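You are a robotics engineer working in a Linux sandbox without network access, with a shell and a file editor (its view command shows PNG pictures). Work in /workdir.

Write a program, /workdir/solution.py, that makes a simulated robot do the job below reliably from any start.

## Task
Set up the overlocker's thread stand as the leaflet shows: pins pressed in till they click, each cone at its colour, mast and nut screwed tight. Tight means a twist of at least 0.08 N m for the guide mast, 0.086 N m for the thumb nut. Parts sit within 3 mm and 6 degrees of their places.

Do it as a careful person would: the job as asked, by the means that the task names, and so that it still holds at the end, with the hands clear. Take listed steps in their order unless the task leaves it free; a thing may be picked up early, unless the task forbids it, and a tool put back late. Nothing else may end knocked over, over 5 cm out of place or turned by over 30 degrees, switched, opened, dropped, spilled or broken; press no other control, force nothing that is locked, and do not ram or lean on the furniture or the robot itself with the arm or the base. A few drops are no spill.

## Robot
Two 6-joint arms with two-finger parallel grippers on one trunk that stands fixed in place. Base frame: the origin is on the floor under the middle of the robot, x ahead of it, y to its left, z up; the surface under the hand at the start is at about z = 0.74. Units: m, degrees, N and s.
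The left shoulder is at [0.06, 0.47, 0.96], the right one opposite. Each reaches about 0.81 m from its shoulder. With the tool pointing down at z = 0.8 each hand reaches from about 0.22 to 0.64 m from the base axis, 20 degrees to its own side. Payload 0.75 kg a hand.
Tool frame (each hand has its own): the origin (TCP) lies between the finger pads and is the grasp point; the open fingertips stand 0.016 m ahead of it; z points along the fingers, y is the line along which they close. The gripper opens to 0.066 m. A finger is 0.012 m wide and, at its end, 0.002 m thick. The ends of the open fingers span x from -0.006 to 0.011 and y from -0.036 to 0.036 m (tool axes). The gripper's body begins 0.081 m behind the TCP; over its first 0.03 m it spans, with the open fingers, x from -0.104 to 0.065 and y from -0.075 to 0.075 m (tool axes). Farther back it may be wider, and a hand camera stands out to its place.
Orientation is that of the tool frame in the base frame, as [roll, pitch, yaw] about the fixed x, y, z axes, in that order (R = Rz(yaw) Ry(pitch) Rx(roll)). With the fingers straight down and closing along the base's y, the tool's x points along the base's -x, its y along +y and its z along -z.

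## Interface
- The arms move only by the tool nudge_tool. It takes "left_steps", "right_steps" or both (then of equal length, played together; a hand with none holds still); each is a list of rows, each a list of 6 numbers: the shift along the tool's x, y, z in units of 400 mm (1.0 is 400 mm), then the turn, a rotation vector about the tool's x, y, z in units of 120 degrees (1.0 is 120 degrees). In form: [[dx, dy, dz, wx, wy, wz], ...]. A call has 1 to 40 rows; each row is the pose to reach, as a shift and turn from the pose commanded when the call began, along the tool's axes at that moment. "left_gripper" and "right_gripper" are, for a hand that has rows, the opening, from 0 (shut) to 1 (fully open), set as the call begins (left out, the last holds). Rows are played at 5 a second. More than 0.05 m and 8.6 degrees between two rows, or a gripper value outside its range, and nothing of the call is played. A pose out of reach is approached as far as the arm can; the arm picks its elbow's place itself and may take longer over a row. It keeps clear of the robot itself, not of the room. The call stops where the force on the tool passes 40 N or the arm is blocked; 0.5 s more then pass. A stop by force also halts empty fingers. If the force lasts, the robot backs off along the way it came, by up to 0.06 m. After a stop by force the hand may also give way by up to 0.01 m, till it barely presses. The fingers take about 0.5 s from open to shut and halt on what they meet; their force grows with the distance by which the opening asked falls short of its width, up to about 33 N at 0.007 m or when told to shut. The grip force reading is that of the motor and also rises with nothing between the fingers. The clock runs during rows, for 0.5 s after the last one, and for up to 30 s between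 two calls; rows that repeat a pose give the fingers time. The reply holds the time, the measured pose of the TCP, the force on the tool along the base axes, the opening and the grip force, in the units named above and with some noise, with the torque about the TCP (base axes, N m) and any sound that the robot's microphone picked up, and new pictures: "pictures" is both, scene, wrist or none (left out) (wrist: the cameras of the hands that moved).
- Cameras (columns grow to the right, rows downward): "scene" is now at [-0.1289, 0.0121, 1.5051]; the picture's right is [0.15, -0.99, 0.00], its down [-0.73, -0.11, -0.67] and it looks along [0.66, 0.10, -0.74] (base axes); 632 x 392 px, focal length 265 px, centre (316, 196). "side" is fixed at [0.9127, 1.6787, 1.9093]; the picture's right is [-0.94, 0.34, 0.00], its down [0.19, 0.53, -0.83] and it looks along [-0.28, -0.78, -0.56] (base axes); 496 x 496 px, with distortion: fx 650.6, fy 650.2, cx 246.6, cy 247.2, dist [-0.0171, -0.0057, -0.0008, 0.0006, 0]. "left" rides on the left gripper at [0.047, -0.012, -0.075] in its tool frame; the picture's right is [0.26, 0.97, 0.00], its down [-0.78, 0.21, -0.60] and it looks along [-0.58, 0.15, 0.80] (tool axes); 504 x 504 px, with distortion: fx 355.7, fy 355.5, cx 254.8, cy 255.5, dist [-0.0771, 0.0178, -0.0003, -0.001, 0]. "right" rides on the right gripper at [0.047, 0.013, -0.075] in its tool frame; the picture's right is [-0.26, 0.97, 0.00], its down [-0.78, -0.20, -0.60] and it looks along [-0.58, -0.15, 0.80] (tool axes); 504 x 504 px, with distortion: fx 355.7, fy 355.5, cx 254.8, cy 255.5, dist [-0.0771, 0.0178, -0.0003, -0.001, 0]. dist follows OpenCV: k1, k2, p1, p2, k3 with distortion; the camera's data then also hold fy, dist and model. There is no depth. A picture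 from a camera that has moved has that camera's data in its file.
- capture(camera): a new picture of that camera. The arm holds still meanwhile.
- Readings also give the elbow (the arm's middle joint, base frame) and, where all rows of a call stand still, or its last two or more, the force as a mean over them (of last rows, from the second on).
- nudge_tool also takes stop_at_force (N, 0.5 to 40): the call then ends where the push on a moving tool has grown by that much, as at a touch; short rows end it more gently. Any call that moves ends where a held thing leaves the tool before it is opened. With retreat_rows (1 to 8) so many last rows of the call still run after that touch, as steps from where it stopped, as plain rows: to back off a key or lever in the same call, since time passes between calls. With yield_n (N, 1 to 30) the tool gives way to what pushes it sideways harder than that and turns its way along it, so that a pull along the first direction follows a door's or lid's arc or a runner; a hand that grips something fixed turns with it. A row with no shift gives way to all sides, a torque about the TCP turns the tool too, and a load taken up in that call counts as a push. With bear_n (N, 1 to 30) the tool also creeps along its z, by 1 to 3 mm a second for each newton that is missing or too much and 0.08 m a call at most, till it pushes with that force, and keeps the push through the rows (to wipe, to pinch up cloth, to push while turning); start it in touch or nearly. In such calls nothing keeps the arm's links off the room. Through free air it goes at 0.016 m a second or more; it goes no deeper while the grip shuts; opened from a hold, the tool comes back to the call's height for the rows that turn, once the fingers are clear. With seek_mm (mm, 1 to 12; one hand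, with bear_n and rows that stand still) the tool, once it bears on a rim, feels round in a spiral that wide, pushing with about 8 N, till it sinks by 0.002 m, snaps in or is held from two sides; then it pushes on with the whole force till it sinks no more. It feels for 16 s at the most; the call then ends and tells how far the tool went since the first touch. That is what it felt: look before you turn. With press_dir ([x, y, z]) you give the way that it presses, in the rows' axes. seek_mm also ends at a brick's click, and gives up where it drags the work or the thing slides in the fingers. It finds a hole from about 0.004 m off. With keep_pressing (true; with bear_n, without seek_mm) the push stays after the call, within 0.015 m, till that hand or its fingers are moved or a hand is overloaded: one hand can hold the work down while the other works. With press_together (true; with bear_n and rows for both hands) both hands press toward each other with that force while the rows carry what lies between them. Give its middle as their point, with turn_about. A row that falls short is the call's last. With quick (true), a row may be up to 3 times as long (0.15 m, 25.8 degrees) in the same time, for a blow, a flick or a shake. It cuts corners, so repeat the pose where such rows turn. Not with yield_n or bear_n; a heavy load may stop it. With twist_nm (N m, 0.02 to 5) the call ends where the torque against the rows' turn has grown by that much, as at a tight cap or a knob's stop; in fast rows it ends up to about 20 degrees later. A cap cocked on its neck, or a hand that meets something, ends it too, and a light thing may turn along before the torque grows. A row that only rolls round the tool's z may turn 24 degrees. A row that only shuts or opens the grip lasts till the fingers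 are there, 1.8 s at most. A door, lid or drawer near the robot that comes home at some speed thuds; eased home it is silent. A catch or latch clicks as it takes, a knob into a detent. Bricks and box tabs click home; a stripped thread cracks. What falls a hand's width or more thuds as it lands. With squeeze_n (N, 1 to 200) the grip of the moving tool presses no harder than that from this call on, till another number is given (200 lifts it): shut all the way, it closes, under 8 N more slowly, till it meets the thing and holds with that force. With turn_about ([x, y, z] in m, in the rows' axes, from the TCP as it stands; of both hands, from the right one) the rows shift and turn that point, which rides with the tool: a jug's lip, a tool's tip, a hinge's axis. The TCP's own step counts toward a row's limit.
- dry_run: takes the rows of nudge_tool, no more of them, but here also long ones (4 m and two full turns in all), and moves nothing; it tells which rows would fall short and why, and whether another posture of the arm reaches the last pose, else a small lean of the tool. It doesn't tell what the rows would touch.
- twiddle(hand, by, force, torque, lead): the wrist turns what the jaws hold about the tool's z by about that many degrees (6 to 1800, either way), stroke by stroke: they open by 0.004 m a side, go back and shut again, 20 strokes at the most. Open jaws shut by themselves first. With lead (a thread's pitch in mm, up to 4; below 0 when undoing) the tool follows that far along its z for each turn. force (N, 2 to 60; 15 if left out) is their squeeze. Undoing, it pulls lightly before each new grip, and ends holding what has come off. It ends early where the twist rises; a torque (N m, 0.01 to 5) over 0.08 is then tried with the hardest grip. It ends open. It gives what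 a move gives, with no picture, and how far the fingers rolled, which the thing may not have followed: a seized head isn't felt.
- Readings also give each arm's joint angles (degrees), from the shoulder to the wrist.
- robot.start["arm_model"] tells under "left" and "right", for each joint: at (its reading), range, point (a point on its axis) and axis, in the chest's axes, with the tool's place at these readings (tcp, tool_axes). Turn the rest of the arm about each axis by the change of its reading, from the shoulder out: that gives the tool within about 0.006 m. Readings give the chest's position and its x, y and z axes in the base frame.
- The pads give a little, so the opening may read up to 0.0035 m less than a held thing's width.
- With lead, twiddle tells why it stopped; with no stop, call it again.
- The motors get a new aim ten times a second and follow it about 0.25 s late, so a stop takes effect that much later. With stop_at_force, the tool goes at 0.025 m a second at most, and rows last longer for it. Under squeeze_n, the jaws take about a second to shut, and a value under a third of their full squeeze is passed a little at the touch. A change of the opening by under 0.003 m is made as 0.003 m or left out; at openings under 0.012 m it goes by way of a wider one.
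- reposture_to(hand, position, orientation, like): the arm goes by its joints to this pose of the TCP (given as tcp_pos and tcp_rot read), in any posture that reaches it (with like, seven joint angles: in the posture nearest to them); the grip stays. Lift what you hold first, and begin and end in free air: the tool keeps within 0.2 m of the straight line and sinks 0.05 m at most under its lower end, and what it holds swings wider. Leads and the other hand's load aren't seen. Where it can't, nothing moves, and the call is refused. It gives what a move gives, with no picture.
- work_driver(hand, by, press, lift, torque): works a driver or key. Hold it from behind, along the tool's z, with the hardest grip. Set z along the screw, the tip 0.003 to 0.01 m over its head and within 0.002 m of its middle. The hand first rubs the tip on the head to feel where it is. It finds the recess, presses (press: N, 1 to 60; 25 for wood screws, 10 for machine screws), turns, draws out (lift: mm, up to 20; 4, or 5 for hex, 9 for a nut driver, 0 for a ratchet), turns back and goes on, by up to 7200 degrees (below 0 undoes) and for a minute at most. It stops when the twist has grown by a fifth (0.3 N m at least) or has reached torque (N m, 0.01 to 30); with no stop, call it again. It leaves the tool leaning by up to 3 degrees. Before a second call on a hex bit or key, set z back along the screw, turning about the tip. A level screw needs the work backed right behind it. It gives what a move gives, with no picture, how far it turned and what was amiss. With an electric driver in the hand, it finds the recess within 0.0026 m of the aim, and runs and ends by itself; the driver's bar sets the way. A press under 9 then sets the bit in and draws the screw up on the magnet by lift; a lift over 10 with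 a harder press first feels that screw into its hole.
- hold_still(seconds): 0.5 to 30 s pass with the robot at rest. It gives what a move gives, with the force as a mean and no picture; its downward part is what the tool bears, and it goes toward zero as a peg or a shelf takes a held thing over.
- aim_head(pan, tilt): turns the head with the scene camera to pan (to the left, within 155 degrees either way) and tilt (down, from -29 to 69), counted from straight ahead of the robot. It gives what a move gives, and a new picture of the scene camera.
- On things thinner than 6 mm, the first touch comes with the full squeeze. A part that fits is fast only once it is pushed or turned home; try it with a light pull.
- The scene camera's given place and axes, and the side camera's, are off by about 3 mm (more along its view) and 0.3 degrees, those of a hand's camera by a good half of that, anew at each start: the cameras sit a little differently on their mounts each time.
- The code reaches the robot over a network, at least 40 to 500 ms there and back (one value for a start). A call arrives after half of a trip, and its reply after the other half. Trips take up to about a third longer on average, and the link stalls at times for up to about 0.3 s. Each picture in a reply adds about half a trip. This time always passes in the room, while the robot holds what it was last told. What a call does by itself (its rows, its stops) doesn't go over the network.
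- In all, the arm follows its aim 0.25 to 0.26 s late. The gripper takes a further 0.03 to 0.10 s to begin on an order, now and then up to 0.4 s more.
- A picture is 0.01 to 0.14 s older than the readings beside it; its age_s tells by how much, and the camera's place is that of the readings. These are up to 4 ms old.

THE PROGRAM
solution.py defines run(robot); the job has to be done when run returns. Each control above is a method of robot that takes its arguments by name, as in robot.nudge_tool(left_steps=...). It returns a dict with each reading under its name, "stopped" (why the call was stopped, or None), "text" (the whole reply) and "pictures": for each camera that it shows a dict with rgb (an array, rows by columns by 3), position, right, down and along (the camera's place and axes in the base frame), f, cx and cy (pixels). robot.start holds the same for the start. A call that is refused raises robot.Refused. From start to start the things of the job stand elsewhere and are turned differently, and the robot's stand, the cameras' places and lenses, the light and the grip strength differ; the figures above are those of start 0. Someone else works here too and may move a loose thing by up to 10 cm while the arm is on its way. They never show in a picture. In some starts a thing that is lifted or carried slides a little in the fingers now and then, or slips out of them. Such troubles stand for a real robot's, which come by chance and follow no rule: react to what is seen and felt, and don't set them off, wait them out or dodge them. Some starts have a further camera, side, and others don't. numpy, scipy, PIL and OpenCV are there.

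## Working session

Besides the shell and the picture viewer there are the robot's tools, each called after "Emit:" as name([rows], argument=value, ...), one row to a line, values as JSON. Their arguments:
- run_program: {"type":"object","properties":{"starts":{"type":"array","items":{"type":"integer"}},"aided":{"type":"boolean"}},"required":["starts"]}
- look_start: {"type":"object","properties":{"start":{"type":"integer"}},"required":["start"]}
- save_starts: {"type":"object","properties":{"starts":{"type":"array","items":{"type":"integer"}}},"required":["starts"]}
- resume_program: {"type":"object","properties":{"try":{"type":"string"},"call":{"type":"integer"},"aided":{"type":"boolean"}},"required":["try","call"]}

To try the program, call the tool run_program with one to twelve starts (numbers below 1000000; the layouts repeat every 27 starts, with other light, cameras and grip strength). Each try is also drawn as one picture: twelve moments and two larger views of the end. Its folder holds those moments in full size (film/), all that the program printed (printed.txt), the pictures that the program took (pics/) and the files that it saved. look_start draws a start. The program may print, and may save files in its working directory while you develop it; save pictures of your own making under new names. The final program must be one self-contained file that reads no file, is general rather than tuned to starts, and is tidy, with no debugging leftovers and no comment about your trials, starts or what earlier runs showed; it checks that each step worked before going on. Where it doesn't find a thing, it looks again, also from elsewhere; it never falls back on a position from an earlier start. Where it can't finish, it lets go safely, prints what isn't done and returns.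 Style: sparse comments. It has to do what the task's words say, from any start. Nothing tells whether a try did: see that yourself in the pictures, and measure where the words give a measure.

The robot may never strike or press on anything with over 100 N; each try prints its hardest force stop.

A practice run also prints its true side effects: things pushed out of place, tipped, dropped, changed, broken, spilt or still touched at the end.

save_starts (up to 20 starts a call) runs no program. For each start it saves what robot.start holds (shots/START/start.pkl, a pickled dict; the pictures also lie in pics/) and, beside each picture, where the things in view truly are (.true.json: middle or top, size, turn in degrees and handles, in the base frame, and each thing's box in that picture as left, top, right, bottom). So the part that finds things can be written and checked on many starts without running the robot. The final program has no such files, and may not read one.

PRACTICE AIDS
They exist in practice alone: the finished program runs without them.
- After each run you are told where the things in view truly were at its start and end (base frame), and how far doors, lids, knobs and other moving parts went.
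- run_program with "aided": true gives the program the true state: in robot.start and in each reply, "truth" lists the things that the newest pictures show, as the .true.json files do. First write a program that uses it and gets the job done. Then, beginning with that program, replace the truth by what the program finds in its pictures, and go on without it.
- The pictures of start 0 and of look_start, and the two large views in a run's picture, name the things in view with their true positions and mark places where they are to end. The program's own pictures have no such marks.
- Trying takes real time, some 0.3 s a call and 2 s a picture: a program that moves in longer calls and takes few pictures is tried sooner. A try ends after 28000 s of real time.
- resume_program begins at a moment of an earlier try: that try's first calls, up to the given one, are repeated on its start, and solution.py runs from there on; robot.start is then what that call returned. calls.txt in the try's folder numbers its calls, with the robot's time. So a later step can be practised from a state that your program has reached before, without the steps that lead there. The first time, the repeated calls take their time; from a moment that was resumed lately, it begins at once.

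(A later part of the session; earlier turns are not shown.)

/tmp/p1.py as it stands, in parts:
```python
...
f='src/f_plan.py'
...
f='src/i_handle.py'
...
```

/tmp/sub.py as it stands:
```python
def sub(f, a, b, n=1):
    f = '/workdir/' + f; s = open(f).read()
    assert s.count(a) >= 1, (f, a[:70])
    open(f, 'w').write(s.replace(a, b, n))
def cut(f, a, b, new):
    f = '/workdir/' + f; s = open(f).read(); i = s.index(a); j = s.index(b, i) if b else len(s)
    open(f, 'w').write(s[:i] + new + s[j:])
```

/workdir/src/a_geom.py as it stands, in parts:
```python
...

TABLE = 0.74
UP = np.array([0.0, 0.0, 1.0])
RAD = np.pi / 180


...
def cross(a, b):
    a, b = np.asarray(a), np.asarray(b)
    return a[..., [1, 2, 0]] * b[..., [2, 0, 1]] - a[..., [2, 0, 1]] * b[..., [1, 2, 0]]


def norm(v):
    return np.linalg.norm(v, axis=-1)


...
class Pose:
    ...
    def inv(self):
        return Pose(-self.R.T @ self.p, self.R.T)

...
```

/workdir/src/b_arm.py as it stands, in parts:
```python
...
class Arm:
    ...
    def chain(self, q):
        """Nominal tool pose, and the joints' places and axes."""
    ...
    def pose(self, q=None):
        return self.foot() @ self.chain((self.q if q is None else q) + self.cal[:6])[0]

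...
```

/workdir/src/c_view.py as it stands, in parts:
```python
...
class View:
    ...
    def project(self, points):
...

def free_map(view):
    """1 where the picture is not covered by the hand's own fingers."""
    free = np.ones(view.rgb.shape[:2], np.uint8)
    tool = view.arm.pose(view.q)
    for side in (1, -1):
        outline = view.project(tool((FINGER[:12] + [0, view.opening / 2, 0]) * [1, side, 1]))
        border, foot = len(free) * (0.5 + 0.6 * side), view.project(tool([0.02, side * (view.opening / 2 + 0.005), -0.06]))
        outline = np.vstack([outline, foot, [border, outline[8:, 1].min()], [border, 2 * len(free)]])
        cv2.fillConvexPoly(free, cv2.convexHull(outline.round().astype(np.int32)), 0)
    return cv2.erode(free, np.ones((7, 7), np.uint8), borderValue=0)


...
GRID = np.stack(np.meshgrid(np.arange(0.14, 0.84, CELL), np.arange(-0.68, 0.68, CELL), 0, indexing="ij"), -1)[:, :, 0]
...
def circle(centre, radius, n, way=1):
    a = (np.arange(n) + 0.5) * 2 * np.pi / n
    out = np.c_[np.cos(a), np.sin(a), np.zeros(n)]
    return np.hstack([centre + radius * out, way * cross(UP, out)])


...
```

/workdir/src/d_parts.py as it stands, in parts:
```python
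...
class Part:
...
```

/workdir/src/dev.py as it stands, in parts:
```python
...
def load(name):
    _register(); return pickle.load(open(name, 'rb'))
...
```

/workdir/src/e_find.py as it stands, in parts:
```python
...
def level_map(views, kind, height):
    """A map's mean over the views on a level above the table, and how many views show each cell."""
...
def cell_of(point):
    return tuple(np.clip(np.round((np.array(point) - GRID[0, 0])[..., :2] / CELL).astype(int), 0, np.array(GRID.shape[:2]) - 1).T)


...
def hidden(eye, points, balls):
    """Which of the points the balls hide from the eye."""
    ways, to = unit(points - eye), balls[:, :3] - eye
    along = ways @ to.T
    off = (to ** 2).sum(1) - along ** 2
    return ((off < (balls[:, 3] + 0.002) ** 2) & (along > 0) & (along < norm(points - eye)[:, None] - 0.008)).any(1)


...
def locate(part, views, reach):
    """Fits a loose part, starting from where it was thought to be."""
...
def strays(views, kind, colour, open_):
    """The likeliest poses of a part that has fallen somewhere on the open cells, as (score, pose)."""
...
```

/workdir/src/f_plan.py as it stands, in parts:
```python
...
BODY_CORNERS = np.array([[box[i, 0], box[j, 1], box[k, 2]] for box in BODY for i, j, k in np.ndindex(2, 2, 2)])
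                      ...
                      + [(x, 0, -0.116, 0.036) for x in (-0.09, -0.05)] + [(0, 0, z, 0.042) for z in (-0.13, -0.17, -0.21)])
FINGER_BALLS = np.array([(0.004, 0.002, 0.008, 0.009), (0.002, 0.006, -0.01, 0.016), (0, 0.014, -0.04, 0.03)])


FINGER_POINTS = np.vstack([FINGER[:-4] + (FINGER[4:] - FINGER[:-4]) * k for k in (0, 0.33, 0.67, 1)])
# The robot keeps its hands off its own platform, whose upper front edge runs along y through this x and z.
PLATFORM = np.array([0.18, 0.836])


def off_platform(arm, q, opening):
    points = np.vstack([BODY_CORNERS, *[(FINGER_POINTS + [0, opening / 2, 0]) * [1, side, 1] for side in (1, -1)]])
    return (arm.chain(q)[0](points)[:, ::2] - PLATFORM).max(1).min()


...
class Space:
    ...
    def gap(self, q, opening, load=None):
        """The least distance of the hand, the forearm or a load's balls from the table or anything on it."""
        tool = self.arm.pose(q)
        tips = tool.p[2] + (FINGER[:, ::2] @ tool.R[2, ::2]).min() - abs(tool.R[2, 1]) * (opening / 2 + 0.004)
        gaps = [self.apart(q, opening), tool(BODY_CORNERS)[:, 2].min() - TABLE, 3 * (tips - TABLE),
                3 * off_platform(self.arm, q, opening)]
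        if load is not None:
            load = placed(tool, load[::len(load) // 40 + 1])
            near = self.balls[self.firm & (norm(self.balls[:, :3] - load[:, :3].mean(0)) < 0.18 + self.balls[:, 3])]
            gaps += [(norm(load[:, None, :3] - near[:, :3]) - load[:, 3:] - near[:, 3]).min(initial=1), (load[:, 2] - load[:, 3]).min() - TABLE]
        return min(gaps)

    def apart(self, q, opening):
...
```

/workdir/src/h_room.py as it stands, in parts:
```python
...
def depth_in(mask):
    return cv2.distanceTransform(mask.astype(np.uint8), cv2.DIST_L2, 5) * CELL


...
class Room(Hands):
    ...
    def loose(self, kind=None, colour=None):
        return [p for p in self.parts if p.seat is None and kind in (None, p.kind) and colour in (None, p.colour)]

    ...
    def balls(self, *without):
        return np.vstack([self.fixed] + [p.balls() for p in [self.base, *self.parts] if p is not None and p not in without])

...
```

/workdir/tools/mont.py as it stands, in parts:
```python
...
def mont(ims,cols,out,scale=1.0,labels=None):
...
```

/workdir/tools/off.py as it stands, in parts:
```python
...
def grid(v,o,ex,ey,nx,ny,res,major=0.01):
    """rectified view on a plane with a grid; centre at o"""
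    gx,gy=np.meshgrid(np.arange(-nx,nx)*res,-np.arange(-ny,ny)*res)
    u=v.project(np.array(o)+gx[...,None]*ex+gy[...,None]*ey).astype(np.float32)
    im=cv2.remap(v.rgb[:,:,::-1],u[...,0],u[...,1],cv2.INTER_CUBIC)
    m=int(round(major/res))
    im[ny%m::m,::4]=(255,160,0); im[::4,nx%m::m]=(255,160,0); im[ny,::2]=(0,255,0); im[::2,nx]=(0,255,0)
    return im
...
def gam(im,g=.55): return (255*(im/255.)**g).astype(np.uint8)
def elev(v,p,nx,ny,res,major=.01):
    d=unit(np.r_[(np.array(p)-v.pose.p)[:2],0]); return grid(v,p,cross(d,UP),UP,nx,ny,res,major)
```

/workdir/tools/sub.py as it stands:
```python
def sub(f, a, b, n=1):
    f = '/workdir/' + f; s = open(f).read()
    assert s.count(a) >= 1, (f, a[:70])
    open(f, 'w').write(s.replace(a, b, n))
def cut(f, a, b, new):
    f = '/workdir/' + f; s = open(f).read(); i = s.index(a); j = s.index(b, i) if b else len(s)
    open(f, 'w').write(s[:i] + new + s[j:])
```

View /workdir/runs/058_start76/film.png

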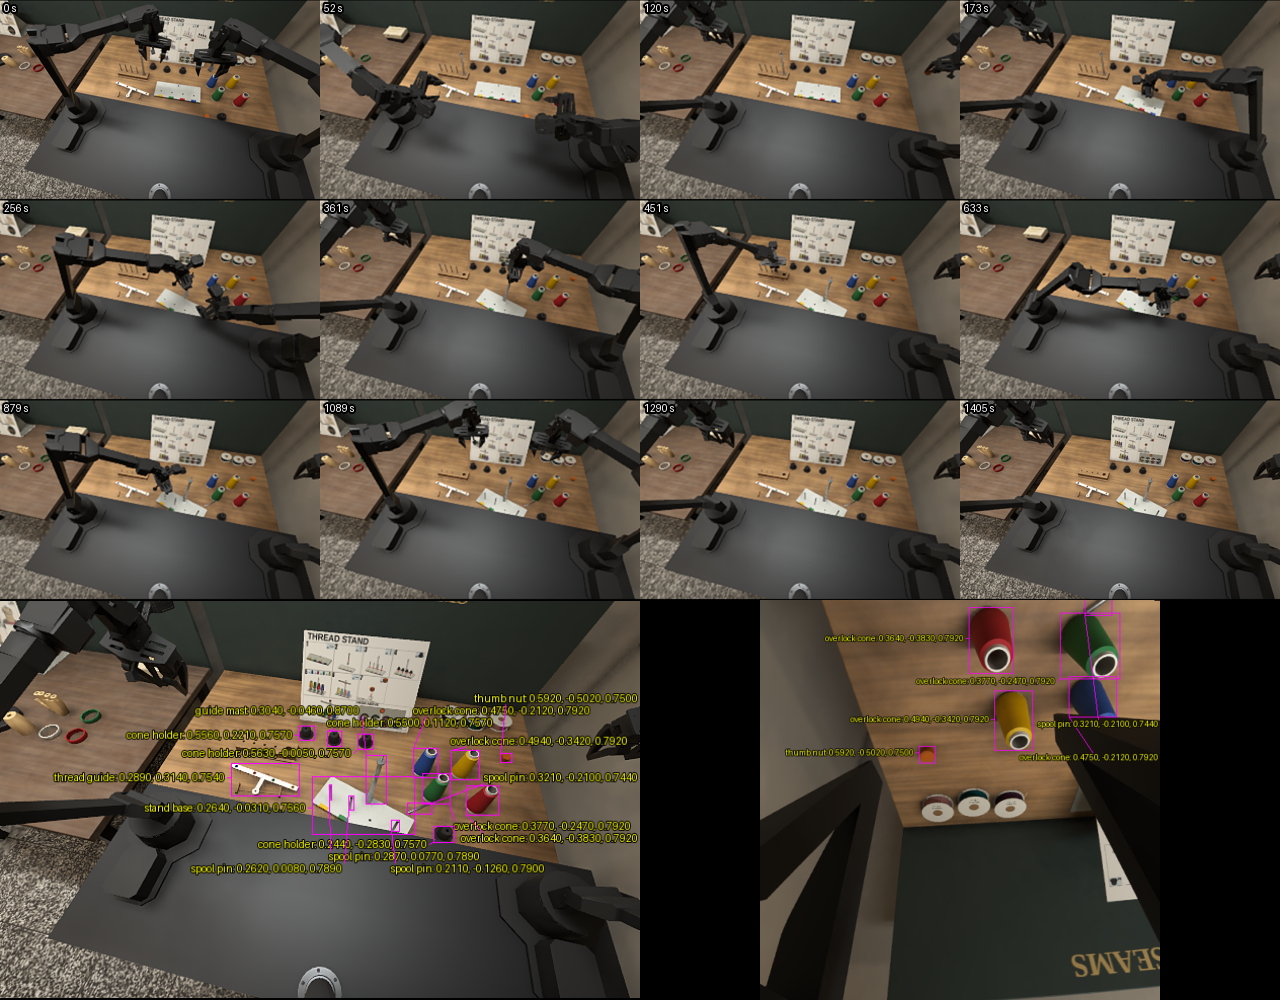

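```bash
cd /workdir && awk '/STEP put pin 1/,/RECOVER/' runs/058_start76/out.txt | head -42 | cut -c1-170; grep "^stock" runs/058_start76/out.txt | sed "s/('[a-z ]*\(holder\|cone\|guide\|nut\|mast\)'[^)]*),\? \?//g" | cut -c1-200; grep -n "^shift\|^drag\|^aside\|^fetch" runs/058_start76/out.txt | cut -c1-150; ls runs/058_start76/round*
```

```text
STEP put pin 1 of 4 in its place
fetch pin 3 [3.4] 419.3
pick pin left tilt 25 (64, np.float64(0.86), array([-0.29,  0.01,  0.23]), 'T:-3.0,2.3,z-0.4,tilt0/0.2') None
    kept 8
      creep [ 2.63  0.87 -8.35] 0.0 [-7.6  4.2  4.1]
      creep [ 3.2  -0.33 -4.95] 0.1 [ 2.8 -2.5  4.1]
      creep [ 1.31  0.99 -4.24] 0.7 [-8.9  5.2  1.1]
      creep [ 1.13  0.46 -1.74] 0.3 [-5.5  3.   3.6]
      creep [-0.8  -0.87 -1.47] 1.1 [-3.3  0.4  4.5]
      creep [-0.46 -0.77  0.01] 0.7 [-4.8  3.5  2.9]
  gripped 0.0065 33.2 [ 1.43 -0.3   0.18]
    anchor left 28 0.74 [ 0.05 -0.24  0.2 ]
    anchor right 6 0.04 [ 0.3  -0.11  0.6 ]
  held? 15 0.15
  held 15 0.15 [-4.26 -5.52  9.05] [-3.94  1.7  -0.08] T:-20.6,-8.7,z4.6,tilt55/6.5
    kept 9
      creep [-14.89   3.73 -36.14] 0.0 [ 3.8 14.2 20.4]
    HEARD 180 heard: thud | stopped in row 2 (left hand): the held thing left the tool; the commanded pose is now the measured one
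TROUBLE put pin 1 of 4 in its place : the pin has slipped out of the fingers @ mount/thread/enter/creep/shift/send 181
RECOVER
STEP put pin 1 of 4 in its place
fetch pin 3 [3.8] 580.0
pick pin left tilt 15 (56, np.float64(0.74), array([ 0.5 , -0.18,  0.09]), 'T:-0.6,0.7,z-0.3,tilt0/0.2') None
    kept 22
      creep [ 2.83 -0.77 -8.11] 0.0 [0.5 0.4 5. ]
      creep [ 0.81  0.23 -6.09] 0.5 [-9.2  1.5  0.8]
      creep [ 0.92 -0.24 -4.34] 0.8 [-7.2  1.7  2.7]
      creep [ 0.54 -0.22 -2.65] 1.0 [-8.1  1.7  2.9]
      creep [-0.01  0.03 -0.89] 1.1 [-8.   1.3  2.5]
      creep [-0.43  0.12 -0.2 ] 1.0 [-8.   0.7  1.4]
  gripped 0.0065 32.8 [ 1.47 -0.26  0.35]
    anchor left 48 0.79 [-0.07 -0.4  -0.08]
    anchor right 0 0.0 [0. 0. 0.]
  held 46 0.52 [ 0.14 -0.39 -0.53] [ 0.07  0.17 -0.  ] T:0.6,-0.3,z-0.5,tilt0/0.5
    kept 23
      creep [ -0.38   0.02 -11.3 ] 0.0 [  5.6 -23.3  -1. ]
      creep [-0.15 -1.32 -6.55] 0.0 [  7.2 -23.8  -2.1]
      creep [-0.57 -0.03 -5.64] 1.4 [  4.7 -21.1  -1.2]
      creep [-0.14 -1.47 -1.53] 0.0 [  6.7 -20.9  -1.1]
      creep [-0.48  0.18 -2.74] 1.2 [ 2.5 -7.4 -1.7]
      creep [-0.44  0.5  -2.94] 2.2 [  3.  -13.9  -0.9]
      creep [-0.36  0.48 -3.06] 3.0 [  3.6 -11.1  -1.2]
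stock [('pin', [449.0, 390.0, 746.0], 0), ('pin', [448.0, 430.0, 746.0], 0), ('pin', [449.0, 350.0, 746.0], 0), ('pin', [449.0, 310.0, 746.0], 0), ]
stock [('pin', [449.0, 390.0, 746.0], 0), ('pin', [449.0, 350.0, 746.0], 0), ('pin', [448.0, 430.0, 746.0], 0), ]
stock [('pin', [449.0, 390.0, 746.0], 0), ('pin', [449.0, 350.0, 746.0], 0), ('pin', [448.0, 430.0, 746.0], 0), ]
stock [('pin', [449.0, 390.0, 746.0], 0), ('pin', [449.0, 350.0, 746.0], 0), ('pin', [448.0, 430.0, 746.0], 0), ('pin', [297.0, -171.0, 741.0], 89)]
stock []
stock []
stock []
stock []
stock []
stock []
stock []
stock []
stock [('pin', [153.0, 499.0, 747.0], 90)]
stock []
stock []
stock []
7:shift 26.6 0.0 ['nut'] 58.0
8:aside nut 2.7 right [ 0.6  -0.5   0.74]
23:drag 1.0 right [-0.1  -0.06 -0.  ] 15
49:shift 0.1 [] [] 212.2
52:fetch mast 0 [1.0] 212.2
120:fetch pin 3 [3.4] 419.3
169:fetch pin 3 [3.8] 580.0
235:fetch pin 1 [1.2] 734.9
277:fetch pin 0 [1.0] 840.3
320:fetch pin 2 [inf] 937.5
363:fetch pin 2 [inf] 1256.3
runs/058_start76/round203.pkl
runs/058_start76/round207.pkl
runs/058_start76/round211.pkl
runs/058_start76/round376.pkl
runs/058_start76/round380.pkl
runs/058_start76/round384.pkl
runs/058_start76/round404.pkl
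runs/058_start76/round408.pkl
runs/058_start76/round412.pkl
runs/058_start76/round431.pkl
runs/058_start76/round436.pkl
runs/058_start76/round440.pkl
runs/058_start76/round460.pkl
runs/058_start76/round464.pkl
runs/058_start76/round469.pkl
```

```bash
cd /workdir && cat tools/kv.py; python3 tools/kv.py 058_start76 9 23 2>&1 | tail -3; sed -n 165,180p runs/058_start76/calls.txt | tr '\n' ';'
```

```text
"""kv.py run k [k..] : kept views with the fitted model, cropped"""
import sys; sys.path.insert(0,'/workdir/tools')
from off import *
ims=[]; S=int(os.environ.get('S',150)); Z_=int(os.environ.get('Z',3))
for k in sys.argv[2:]:
    tag,part,views,fit=load(glob.glob(f'/workdir/runs/{sys.argv[1]}*/k{int(k):03d}.pkl')[0])
    pose=fit.pose if fit else part.pose
    for v in views:
        c=v.project(pose([0,0,float(os.environ.get('H',0.02))])).round().astype(int); c=np.clip(c,S//2,504-S//2)
        raw=cv2.resize(v.rgb[:,:,::-1],None,fx=Z_,fy=Z_,interpolation=cv2.INTER_CUBIC); im=overlay(v,part.model,pose,Z_,raw.copy())
        for i in ((raw,im) if os.environ.get('RAW') else (im,)):
            ims.append(i[(c[1]-S//2)*Z_:(c[1]+S//2)*Z_,(c[0]-S//2)*Z_:(c[0]+S//2)*Z_][::-1,::-1])
mont(ims,int(os.environ.get('N',4)),'/workdir/v/a.png',1)
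165 440.2 s nudge_tool;166 441.0 s nudge_tool;167 442.9 s nudge_tool;168 444.4 s nudge_tool;169 445.4 s nudge_tool;170 446.4 s nudge_tool;171 447.4 s nudge_tool;172 448.3 s nudge_tool;173 449.3 s nudge_tool;174 451.5 s nudge_tool;175 453.7 s nudge_tool;176 461.7 s nudge_tool;177 469.3 s nudge_tool;178 470.1 s nudge_tool;179 472.7 s nudge_tool;180 474.2 s nudge_tool;
```

```bash
cd /workdir && S=500 Z=1 N=2 python3 tools/kv.py 058_start76 9 23
```

```text
(no output)
```

View /workdir/v/a.png

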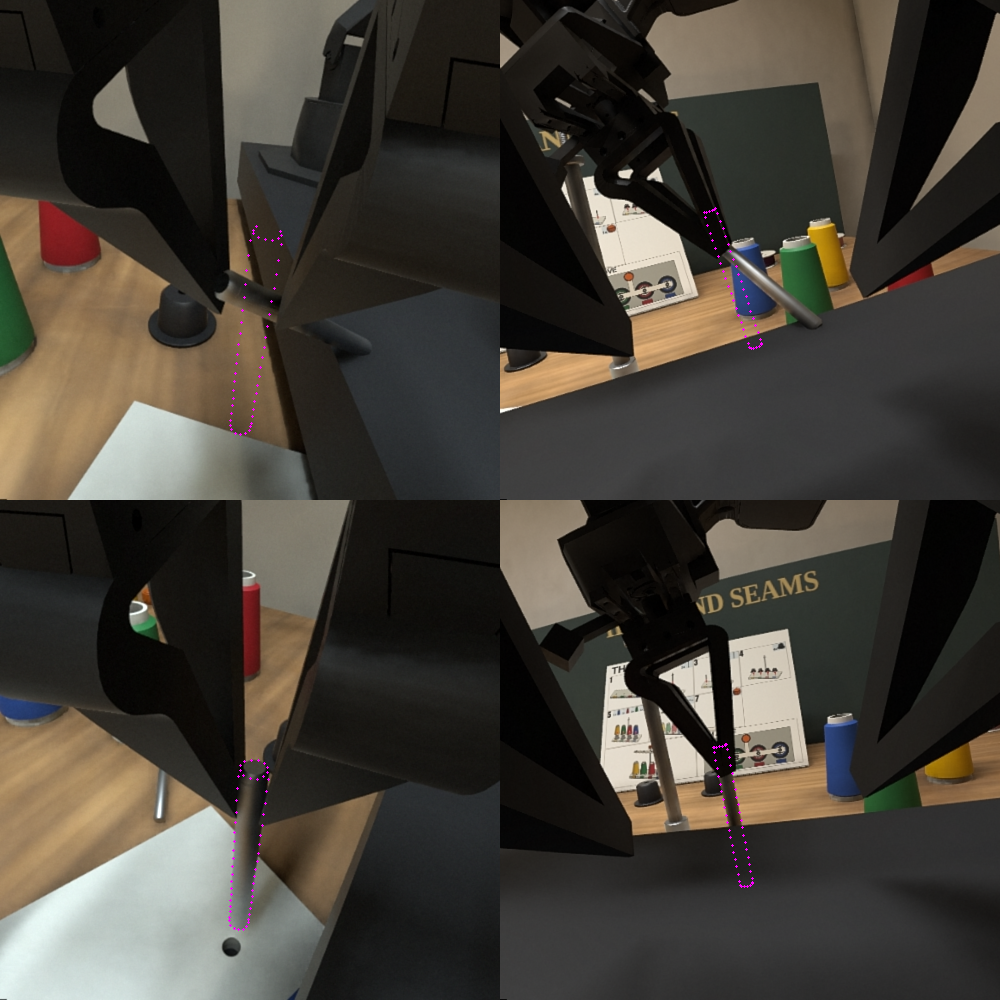

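```bash
cd /workdir && cat > /tmp/pl.py <<'E'
import sys; sys.path.insert(0,'/workdir/tools')
from off import *
ims=[]
for k in (9,23):
    tag,part,views,fit=load(f'/workdir/runs/058_start76/k{k:03d}.pkl')
    for v in views:
        im=gam(v.rgb[:,:,::-1].copy(),.7); print(v.pose.p)
        for (x,z),col in (((.18,.836),(255,0,255)),((.18,.81),(0,255,255)),((.16,.836),(0,255,0))):
            P=np.array([(x,y,z) for y in np.arange(-.6,.6,.004)]); P=P[(P-v.pose.p)@v.pose.R[:,2]>.02]
            for u in v.project(P): cv2.circle(im,tuple(u.round().astype(int).tolist()),1,col,-1)
        ims.append(im[::-1,::-1])
mont(ims,2,'/workdir/v/a.png',1)
E
python3 /tmp/pl.py
```

```text
[ 0.24 -0.05  0.94]
[ 0.01 -0.09  0.9 ]
[ 0.18 -0.07  0.93]
[ 0.02 -0.19  0.9 ]
```

View /workdir/v/a.png

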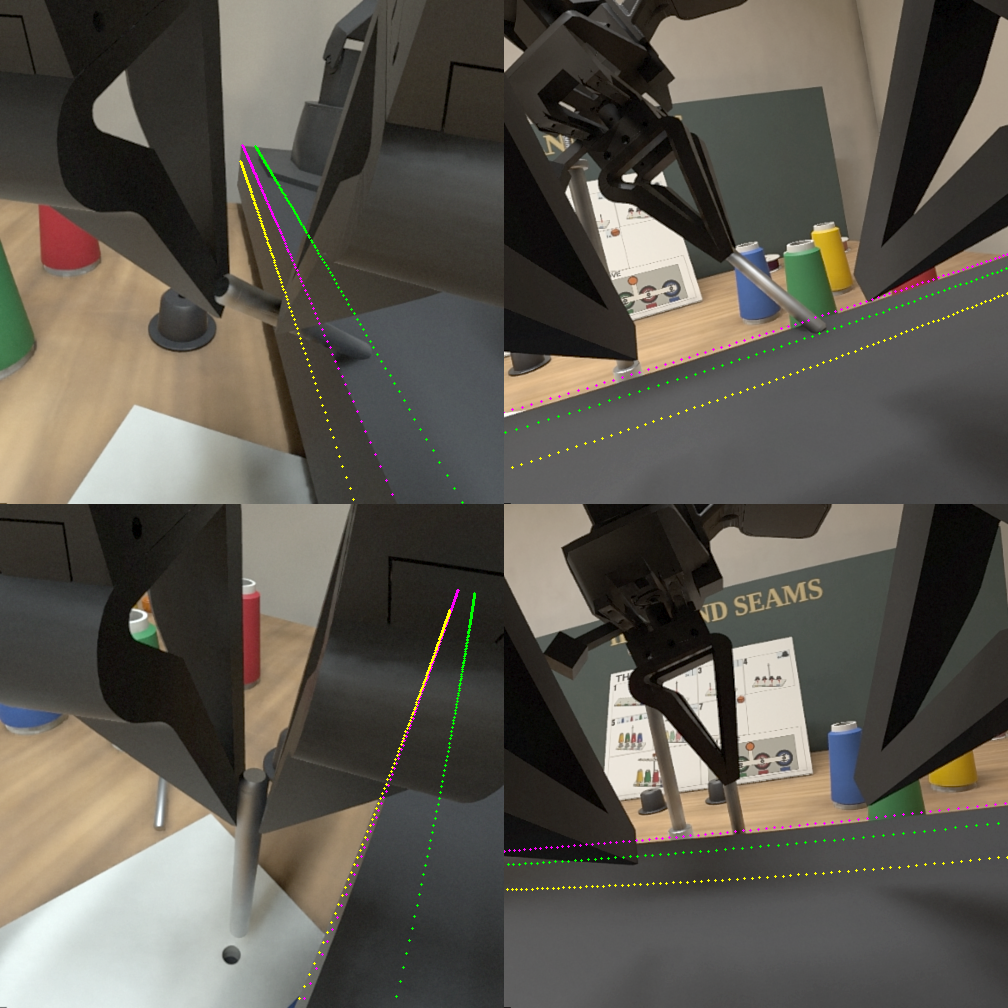

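```bash
cd /workdir && cat > /tmp/ly.py <<'E'
import sys; sys.path.insert(0,'/workdir/tools')
from off import *
c=np.array([.321,-.21,.744])
J,views=load('/workdir/runs/058_start76/round384.pkl')
print('base',J.base.pose.p,[ (str(p),p.pose.p) for p in J.loose('cone','green')])
J2=load('/workdir/runs/058_start76/ck_rec211.pkl'); pin=[p for p in J2.loose('pin') if p.lying][0]; c=pin.pose(UP*.045); print(c,pin.pose.axis)
open_ = depth_in(depth_in(~J.clear) < 0.05) > 0.056
for part in J.parts: open_ &= norm((GRID - part.balls()[:, :3].mean(0))[..., :2]) > 0.02
print('open',open_[cell_of(c)])
ims=[]
for v in sorted(views,key=lambda v:norm(v.pose.p-c))[:10]:
    im=grid(v,c,np.array([0,-1.,0]),np.array([1.,0,0]),110,110,.0008,.04); cv2.putText(im,'%.2f %.2f'%(norm(v.pose.p-c),v.pose.p[0]),(2,14),0,.5,(255,0,255),1); ims.append(im)
m=level_map(views,'steel',.006)[0]; i,j=cell_of(c)
ims.append(cv2.resize(cv2.cvtColor((np.clip(m[i-22:i+22,j-22:j+22][::-1,::-1],0,1)*255).astype(np.uint8),cv2.COLOR_GRAY2BGR),(220,220),interpolation=0))
mont(ims,6,'/workdir/v/a.png',1)
for s,p in strays(views,'pin',None,open_):
    part=Part('pin',p); f=locate(part,views,.008); print(round(s,2),p(UP*.045),f and (f.count,round(f.share,2)))
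E
python3 /tmp/ly.py
```

```text
base [ 0.27 -0.03  0.74] [('green cone', array([ 0.38, -0.25,  0.74]))]
[ 0.32 -0.21  0.74] [ 0.59 -0.81  0.01]
open True
0.59 [0.15 0.4  0.75] (28, np.float64(0.21))
0.59 [0.15 0.4  0.75] (28, np.float64(0.21))
0.59 [0.15 0.4  0.75] (28, np.float64(0.2))
0.6 [ 0.15 -0.21  0.75] (23, np.float64(0.12))
0.6 [ 0.15 -0.21  0.75] (28, np.float64(0.14))
0.6 [ 0.14 -0.21  0.75] (27, np.float64(0.14))
0.62 [ 0.16 -0.01  0.74] (73, np.float64(0.34))
0.62 [ 0.16 -0.01  0.74] (54, np.float64(0.22))
0.62 [ 0.16 -0.01  0.75] (67, np.float64(0.31))
0.63 [ 0.15 -0.05  0.74] (54, np.float64(0.24))
0.63 [ 0.15 -0.05  0.74] (50, np.float64(0.22))
0.63 [ 0.15 -0.05  0.75] (56, np.float64(0.25))
```

View /workdir/v/a.png

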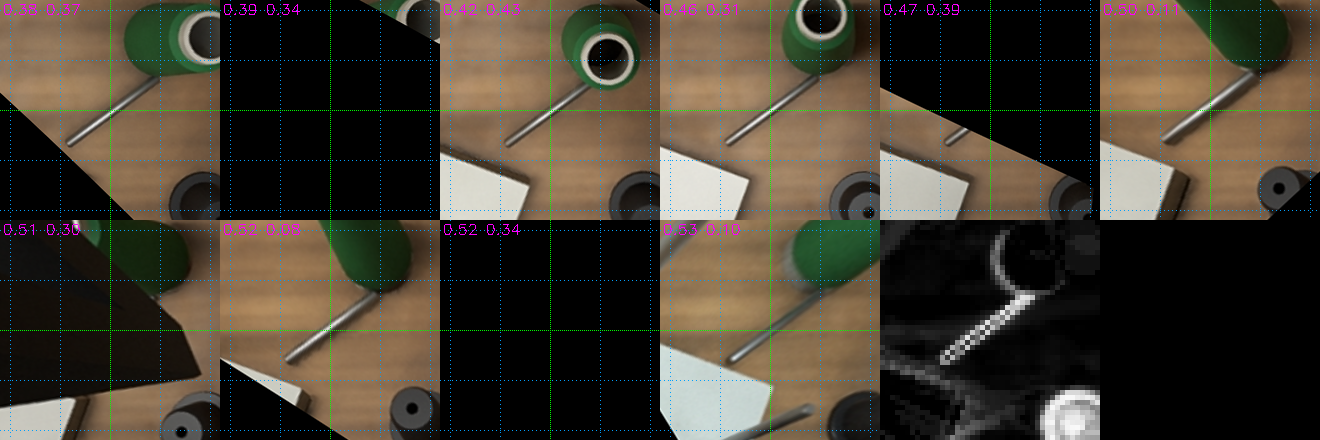

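```bash
cd /workdir && grep -h JUDGE runs/*/out.txt | grep -o " p[-0-9,]*/[0-9]*" | awk -F/ '{print $2}' | sort -n | uniq -c | tr '\n' ' '; echo; grep -l "pick pin.*tilt[89][0-9]/" runs/*/out.txt; grep -H "pick pin.*tilt[89][0-9]/" runs/*/out.txt | cut -c1-170; ls tools | tr '\n' ' '; python3 -c "
import json,glob
T=json.load(open(glob.glob('/workdir/shots/0/pics/*scene.true.json')[0]))['things']
print([t for t in T if t['name']=='spool pin'][:1])"
```

```text
    196 0      10 1       3 2       1 9       1 14       1 90       1 111       1 178       2 180 
runs/044_start2/out.txt
runs/047_start29/out.txt
runs/047_start30/out.txt
runs/044_start2/out.txt:pick pin left tilt 91 (63, np.float64(0.61), array([-0.47,  0.41, -2.22]), 'T:1.4,-0.6,z1.1,tilt90/90.5') None
runs/047_start29/out.txt:pick pin left tilt 75 (58, np.float64(0.68), array([0.11, 1.42, 0.49]), 'T:-0.9,-0.7,z-0.3,tilt90/89.7') None
runs/047_start29/out.txt:pick pin left tilt 60 (70, np.float64(0.82), array([-0.  ,  3.35,  2.48]), 'T:-0.8,-0.4,z0.0,tilt90/89.7') None
runs/047_start30/out.txt:pick pin left tilt 50 (62, np.float64(0.59), array([10.6 ,  7.69, -2.93]), 'T:-29.4,-176.3,z6.7,tilt90/89.7') None
runs/047_start30/out.txt:pick pin right tilt 70 (58, np.float64(0.69), array([-1.69, -2.18,  2.1 ]), 'T:0.4,1.2,z2.0,tilt90/89.8') None
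runs/047_start30/out.txt:pick pin right tilt 70 (60, np.float64(0.7), array([-0.89,  0.71, -0.38]), 'T:0.6,-1.5,z1.7,tilt90/90.2') None
runs/047_start30/out.txt:pick pin right tilt 90 (45, np.float64(0.54), array([-3.11, -2.93,  1.13]), 'T:1.3,1.4,z1.0,tilt90/90.5') None
calib1.py calib2.py cam.py e10.py e11.py e12.py e13.py e14.py e15.py e16.py e17.py e18.py e19.py e2.py e3.py e30.py e4.py e40.py e41.py e42.py e43.py e5.py e50.py e51.py e6.py e60.py e61.py e62.py e63.py e7.py e8.py e9.py ecommon.py exp_base.py fit0.py held.py held2.py held3.py inhand.py j0.py j1.py j2.py j3.py kin.py kv.py lay.py mont.py off.py rooms.py sag.py showv.py sim.py simall.sh simlie.py stiff.py sub.py tab.py tries.py unused.py [{'name': 'spool pin', 'centre': [0.52, 0.47, 0.791], 'size': [0.008, 0.008, 0.09], 'yaw': -62.0, 'tilt': 0, 'foot_top_z': [0.746, 0.836], 'box': [219, 177, 225, 191]}]
```

```bash
cd /workdir && grep -H JUDGE runs/*/out.txt | grep " p[-0-9,]*/1[78][0-9]" | cut -c1-330; for r in 047_start29 047_start30 044_start2; do echo == $r; grep -A16 "pick pin.*tilt[89][0-9]/" runs/$r/out.txt | grep -v "creep\|kept\|anchor" | cut -c1-150 | head -24; done; grep -h "tilt1[78][0-9]/" runs/*/out.txt | cut -c1-150 | head -20
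```

```text
runs/047_start29/out.txt:JUDGE h4,131,-18/0 h30,240,-18/0 h132,467,-18/0 h-21,-123,-18/0 m0,-0,0/0 c-30,-359,-22/0 c-10,-170,-22/0 c-17,-262,-22/0 c27,-228,-22/0 p-0,-0,0/0 p1,10,29/178 p-0,-0,0/0 p-0,-0,0/180 g86,306,-206/0y-96 n-216,-298,-230/0
runs/047_start30/out.txt:JUDGE h1,-7,92/51 h-22,-421,-18/0 h-111,-472,-18/0 h-80,-68,-18/0 m-0,1,0/0 c-16,-314,-22/0 c7,-156,-22/0 c-97,-263,-22/0 c-22,-239,-22/0 p-1,1,0/1 p-0,-0,0/0 p-7,-8,9/14 p-1,-1,0/180 g226,169,-204/10y-109 n-304,-296,-230/0
== 047_start29
pick pin left tilt 75 (58, np.float64(0.68), array([0.11, 1.42, 0.49]), 'T:-0.9,-0.7,z-0.3,tilt90/89.7') None
  gripped 0.0067 33.5 [ 2.46 -1.38  1.15]
  held 52 0.8 [ 0.11 -0.76 -0.83] [-0.33  0.07 -0.  ] T:-1.1,0.5,z-1.0,tilt179/0.7
  held 59 0.89 [-0.15 -0.19 -0.6 ] [ 0.05 -0.01 -0.  ] T:-0.2,0.1,z-0.1,tilt180/0.1
--
pick pin left tilt 60 (70, np.float64(0.82), array([-0.  ,  3.35,  2.48]), 'T:-0.8,-0.4,z0.0,tilt90/89.7') None
  gripped 0.0064 33.4 [6.51 0.72 1.63]
  held 53 0.84 [-0.21 -1.48 -1.92] [-0.61 -0.62 -0.  ] T:-0.0,0.1,z0.6,tilt179/1.1
== 047_start30
pick pin left tilt 50 (62, np.float64(0.59), array([10.6 ,  7.69, -2.93]), 'T:-29.4,-176.3,z6.7,tilt90/89.7') None
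  gripped 0.0 25.7 [-0.26 -2.09  7.07]
TROUBLE put pin 1 of 4 in its place : the pin is not in the fingers @ mount/fetch/pick/grasp 808
RECOVER
  base found 953 0.98 [ 0.23 -0.42 -0.19]
  sits pin 60 0.28 [-0.26  0.24 10.28] [2.63 2.69 0.  ] T:54.2,4.6,z-37.2,tilt90/3.8
  sits pin 34 0.17 [-0.08 -0.52  9.42] [-2.16  2.42 -0.01] T:-0.3,-45.5,z-36.3,tilt90/3.2
--
pick pin right tilt 70 (58, np.float64(0.69), array([-1.69, -2.18,  2.1 ]), 'T:0.4,1.2,z2.0,tilt90/89.8') None
  gripped 0.0065 33.0 [0.91 1.33 0.55]
  held 51 0.84 [-2.34  0.27 -2.34] [-0.1   0.64  0.  ] T:0.3,0.1,z0.2,tilt1/0.9
  held 88 0.86 [-0.06 -0.49  0.16] [ 0.02 -0.1  -0.  ] T:0.2,0.0,z0.1,tilt0/0.2
--
pick pin right tilt 70 (60, np.float64(0.7), array([-0.89,  0.71, -0.38]), 'T:0.6,-1.5,z1.7,tilt90/90.2') None
  gripped 0.0065 33.0 [0.85 0.44 0.58]
    HEARD 1098 heard: thud, thud
  held 56 0.85 [-0.57 -2.38 -2.82] [ 0.    0.78 -0.  ] T:-0.2,-0.4,z-0.1,tilt179/1.0
--
pick pin right tilt 90 (45, np.float64(0.54), array([-3.11, -2.93,  1.13]), 'T:1.3,1.4,z1.0,tilt90/90.5') None
  gripped 0.0067 33.4 [-0.72 -0.81 -0.49]
  held 14 0.78 [ 0.84  2.16 -4.27] [ 0.67 -0.15  0.  ] T:-3.0,-2.8,z3.5,tilt1/0.9
== 044_start2
pick pin left tilt 91 (63, np.float64(0.61), array([-0.47,  0.41, -2.22]), 'T:1.4,-0.6,z1.1,tilt90/90.5') None
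  gripped 0.0066 25.0 [-0.58  0.51 -0.35]
  held? 7 0.17
  held 7 0.17 [-3.65 -2.22  5.82] [ 1.03 -0.23 -0.  ] T:22.1,31.2,z27.7,tilt89/1.1
TROUBLE the pin is not to be seen in the fingers stand_up
    HEARD 313 heard: thud
  held 52 0.8 [ 0.11 -0.76 -0.83] [-0.33  0.07 -0.  ] T:-1.1,0.5,z-1.0,tilt179/0.7
  held 59 0.89 [-0.15 -0.19 -0.6 ] [ 0.05 -0.01 -0.  ] T:-0.2,0.1,z-0.1,tilt180/0.1
pick pin right tilt 25 (62, np.float64(0.83), array([ 0.45, -0.02,  0.1 ]), 'T:-0.5,0.4,z-0.1,tilt180/0.2') None
  held 62 0.89 [ 0.75  0.92 -0.18] [ 0.11 -0.31  0.  ] T:-0.2,1.0,z-0.7,tilt180/0.2
  held 63 0.91 [ 0.18 -0.23 -0.21] [-0.01  0.05 -0.  ] T:-0.2,0.7,z0.2,tilt179/0.3
  held 64 0.91 [-1.34 -1.08  0.95] [-1.41  0.81 -0.01] T:-0.5,0.1,z-0.1,tilt179/1.0
  held 85 0.75 [-0.24 -0.6  -2.23] [-0.33  0.12 -0.  ] T:-0.4,0.6,z2.2,tilt179/0.1
  held 62 0.77 [0.19 0.18 2.04] [-0.6   0.44  0.  ] T:-1.1,0.1,z-0.3,tilt178/0.4
  held 89 0.71 [ 0.38  1.73 -8.6 ] [ 2.23 -1.27  0.01] T:0.4,-0.5,z7.9,tilt179/2.2
  held 53 0.84 [-0.21 -1.48 -1.92] [-0.61 -0.62 -0.  ] T:-0.0,0.1,z0.6,tilt179/1.1
  held 70 0.92 [-0.01 -0.04  0.15] [-0.24 -0.   -0.  ] T:-0.8,-0.1,z-0.1,tilt180/0.4
  sits pin 66 0.86 [0.02 0.09 1.6 ] [-0.02  0.15 -0.  ] T:-0.5,-0.2,z-1.6,tilt180/0.2
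  left pin T:-0.4,-0.1,z-0.0,tilt180/0.0
  held 18 0.3 [ 0.82  0.91 -6.37] [0.56 0.03 0.  ] T:-2.6,4.8,z1.5,tilt171/0.6
  held 53 0.63 [-0.27 -8.01 -5.27] [-6.63 -1.24 -0.01] T:-0.0,8.2,z0.5,tilt171/7.0
  held 36 0.6 [-0.36 -2.91  6.25] [1.23 0.04 0.02] T:0.0,12.8,z-6.1,tilt171/5.9
  held 33 0.56 [ 0.12 -0.1   2.18] [-1.03  0.05  0.  ] T:-0.5,12.8,z-6.5,tilt177/1.0
  held 44 0.52 [-0.61  1.52 -6.73] [-1.81  0.13 -0.02] T:0.5,8.9,z0.3,tilt178/1.7
  held 26 0.46 [0.98 5.52 1.81] [2.67 0.4  0.01] T:-1.3,7.2,z-1.7,tilt180/0.3
  held 54 0.64 [-1.07 -1.45  4.39] [ 0.14  0.08 -0.  ] T:-0.3,9.0,z-6.2,tilt180/0.3
```

```bash
cd /workdir && grep -B14 -A3 "left pin T.*tilt180" runs/047_start29/out.txt runs/047_start30/out.txt | grep -v "creep\|kept\|anchor" | cut -c1-150; python3 - <<'E'
import sys; sys.path.insert(0,'/workdir/tools')
from off import *
ims=[]
for run,k in (('058_start76',8),('058_start76',23),('058_start58',8),('058_start58',9)):
    tag,part,views,fit=load(f'/workdir/runs/{run}/k{k:03d}.pkl')
    if part.kind!='pin': continue
    for v in views:
        for h in (0.002,0.088):
            p=fit.pose(UP*h); ims.append(gam(elev(v,p,60,60,.00015,1),.7))
mont(ims,8,'/workdir/v/a.png',1)
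E
```

```text
runs/047_start29/out.txt-  try [ 0.9   0.5  -3.94] [-2.1  5.8  4.4]
runs/047_start29/out.txt-  press 3.0 [ 0.31  0.83 -3.31] [-0.17 -0.81] [-2.6 12.5  7. ]
runs/047_start29/out.txt-  press 5.5 [ 0.89  0.07 -4.92] [-0.39 -1.39] [-2.1 10.2  8.7]
runs/047_start29/out.txt-  press 8.0 [ 0.23  0.65 -8.2 ] [-1.01 -1.44] [-0.6  7.9 11.6]
runs/047_start29/out.txt-    HEARD 694 heard: snap
runs/047_start29/out.txt-  press 10.5 [ 0.3   0.42 -9.94] [-1.18 -1.89] [-0.4 -1.3 12.5]
runs/047_start29/out.txt-  sits pin 66 0.86 [0.02 0.09 1.6 ] [-0.02  0.15 -0.  ] T:-0.5,-0.2,z-1.6,tilt180/0.2
runs/047_start29/out.txt:  left pin T:-0.4,-0.1,z-0.0,tilt180/0.0
runs/047_start29/out.txt-CHECKPOINT pin3 699 1419.2
runs/047_start29/out.txt-STEP put pin 4 of 4 in its place
runs/047_start29/out.txt-fetch pin 3 [inf] 1419.2
```

View /workdir/v/a.png

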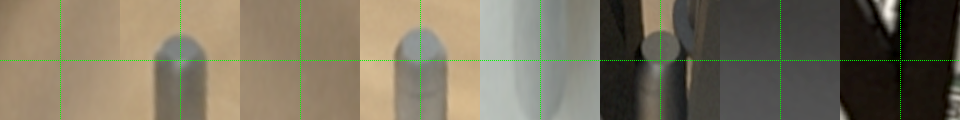

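```bash
cd /workdir && cat > /tmp/ed.py <<'E'
import sys; sys.path.insert(0,'/workdir/tools')
from sub import *
sub('src/f_plan.py','''# The robot keeps its hands off its own platform, whose upper front edge runs along y through this x and z.
PLATFORM = np.array([0.18, 0.836])


def off_platform(arm, q, opening):
    points = np.vstack([BODY_CORNERS, *[(FINGER_POINTS + [0, opening / 2, 0]) * [1, side, 1] for side in (1, -1)]])
    return (arm.chain(q)[0](points)[:, ::2] - PLATFORM).max(1).min()
''','''

def hand_points(opening):
    return np.vstack([BODY_CORNERS, *[(FINGER_POINTS + [0, opening / 2, 0]) * [1, side, 1] for side in (1, -1)]])


def off_platform(points):
    return (points - PLATFORM)[:, [0, 2]].max(1)
''')
sub('src/f_plan.py','''(0, 0.014, -0.04, 0.03)])


FINGER_POINTS''','''(0, 0.014, -0.04, 0.03)])
FINGER_POINTS''')
sub('src/f_plan.py','3 * off_platform(self.arm, q, opening)]','3 * off_platform(self.arm.chain(q)[0](hand_points(opening))).min()]')
sub('src/f_plan.py','''            gaps += [(norm(load[:, None, :3] - near[:, :3]) - load[:, 3:] - near[:, 3]).min(initial=1), (load[:, 2] - load[:, 3]).min() - TABLE]
''','''            gaps += [(norm(load[:, None, :3] - near[:, :3]) - load[:, 3:] - near[:, 3]).min(initial=1),
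                     (np.minimum(load[:, 2] - TABLE, off_platform(load[:, :3])) - load[:, 3]).min()]
''')
sub('src/a_geom.py','''TABLE = 0.74
''','''TABLE = 0.74
# A point of the upper front edge of the robot's platform, which runs along y.
PLATFORM = np.array([0.18, 0.0, 0.836])
''')
sub('src/c_view.py','''def free_map(view):
    """1 where the picture is not covered by the hand's own fingers."""
    free = np.ones(view.rgb.shape[:2], np.uint8)
''','''def behind_platform(eye, ways):
    """Which of the ways from the eye lead into the platform."""
    return (eye[0] < PLATFORM[0]) & (ways @ cross(PLATFORM - eye, [0, 1, 0]) < 0)


def free_map(view):
    """1 where the picture is not covered by the hand's own fingers or the platform."""
    v, u = np.indices(view.rgb.shape[:2])
    free = np.uint8(~behind_platform(view.pose.p, np.dstack([u, v, np.ones_like(u)]) @ (view.pose.R @ np.linalg.inv(view.K)).T))
''')
sub('src/e_find.py','''    """Which of the points the balls hide from the eye."""''','''    """Which of the points the balls or the platform hide from the eye."""''')
E
python3 /tmp/ed.py; grep -n "hidden(" src/*.py | cut -c1-150
```

```text
src/e_find.py:46:def hidden(eye, points, balls):
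src/f_plan.py:146:                cost += 12 * hidden(pose(arm.mount.p), points, screens).mean()
src/h_room.py:149:    def unhidden(self, part):
src/h_room.py:155:            return kind, edges[~hidden(eye, edges[:, :3], balls)]
src/h_room.py:160:        views, model = nearest_views(part, views, 4), self.unhidden(part)
src/h_room.py:174:        seat, model = SEATS["guide"][0], self.unhidden(guide)
src/h_room.py:207:            model, spread = self.unhidden(self.base), np.array([0.03, 0.03, 0, 0, 0, 0.2])
src/i_handle.py:119:        fit = Fit(model or self.unhidden(self.base), [clear], pose, np.r_[[0.0015] * 3, [0.001] * 3], (6, 3, 2.5))
```

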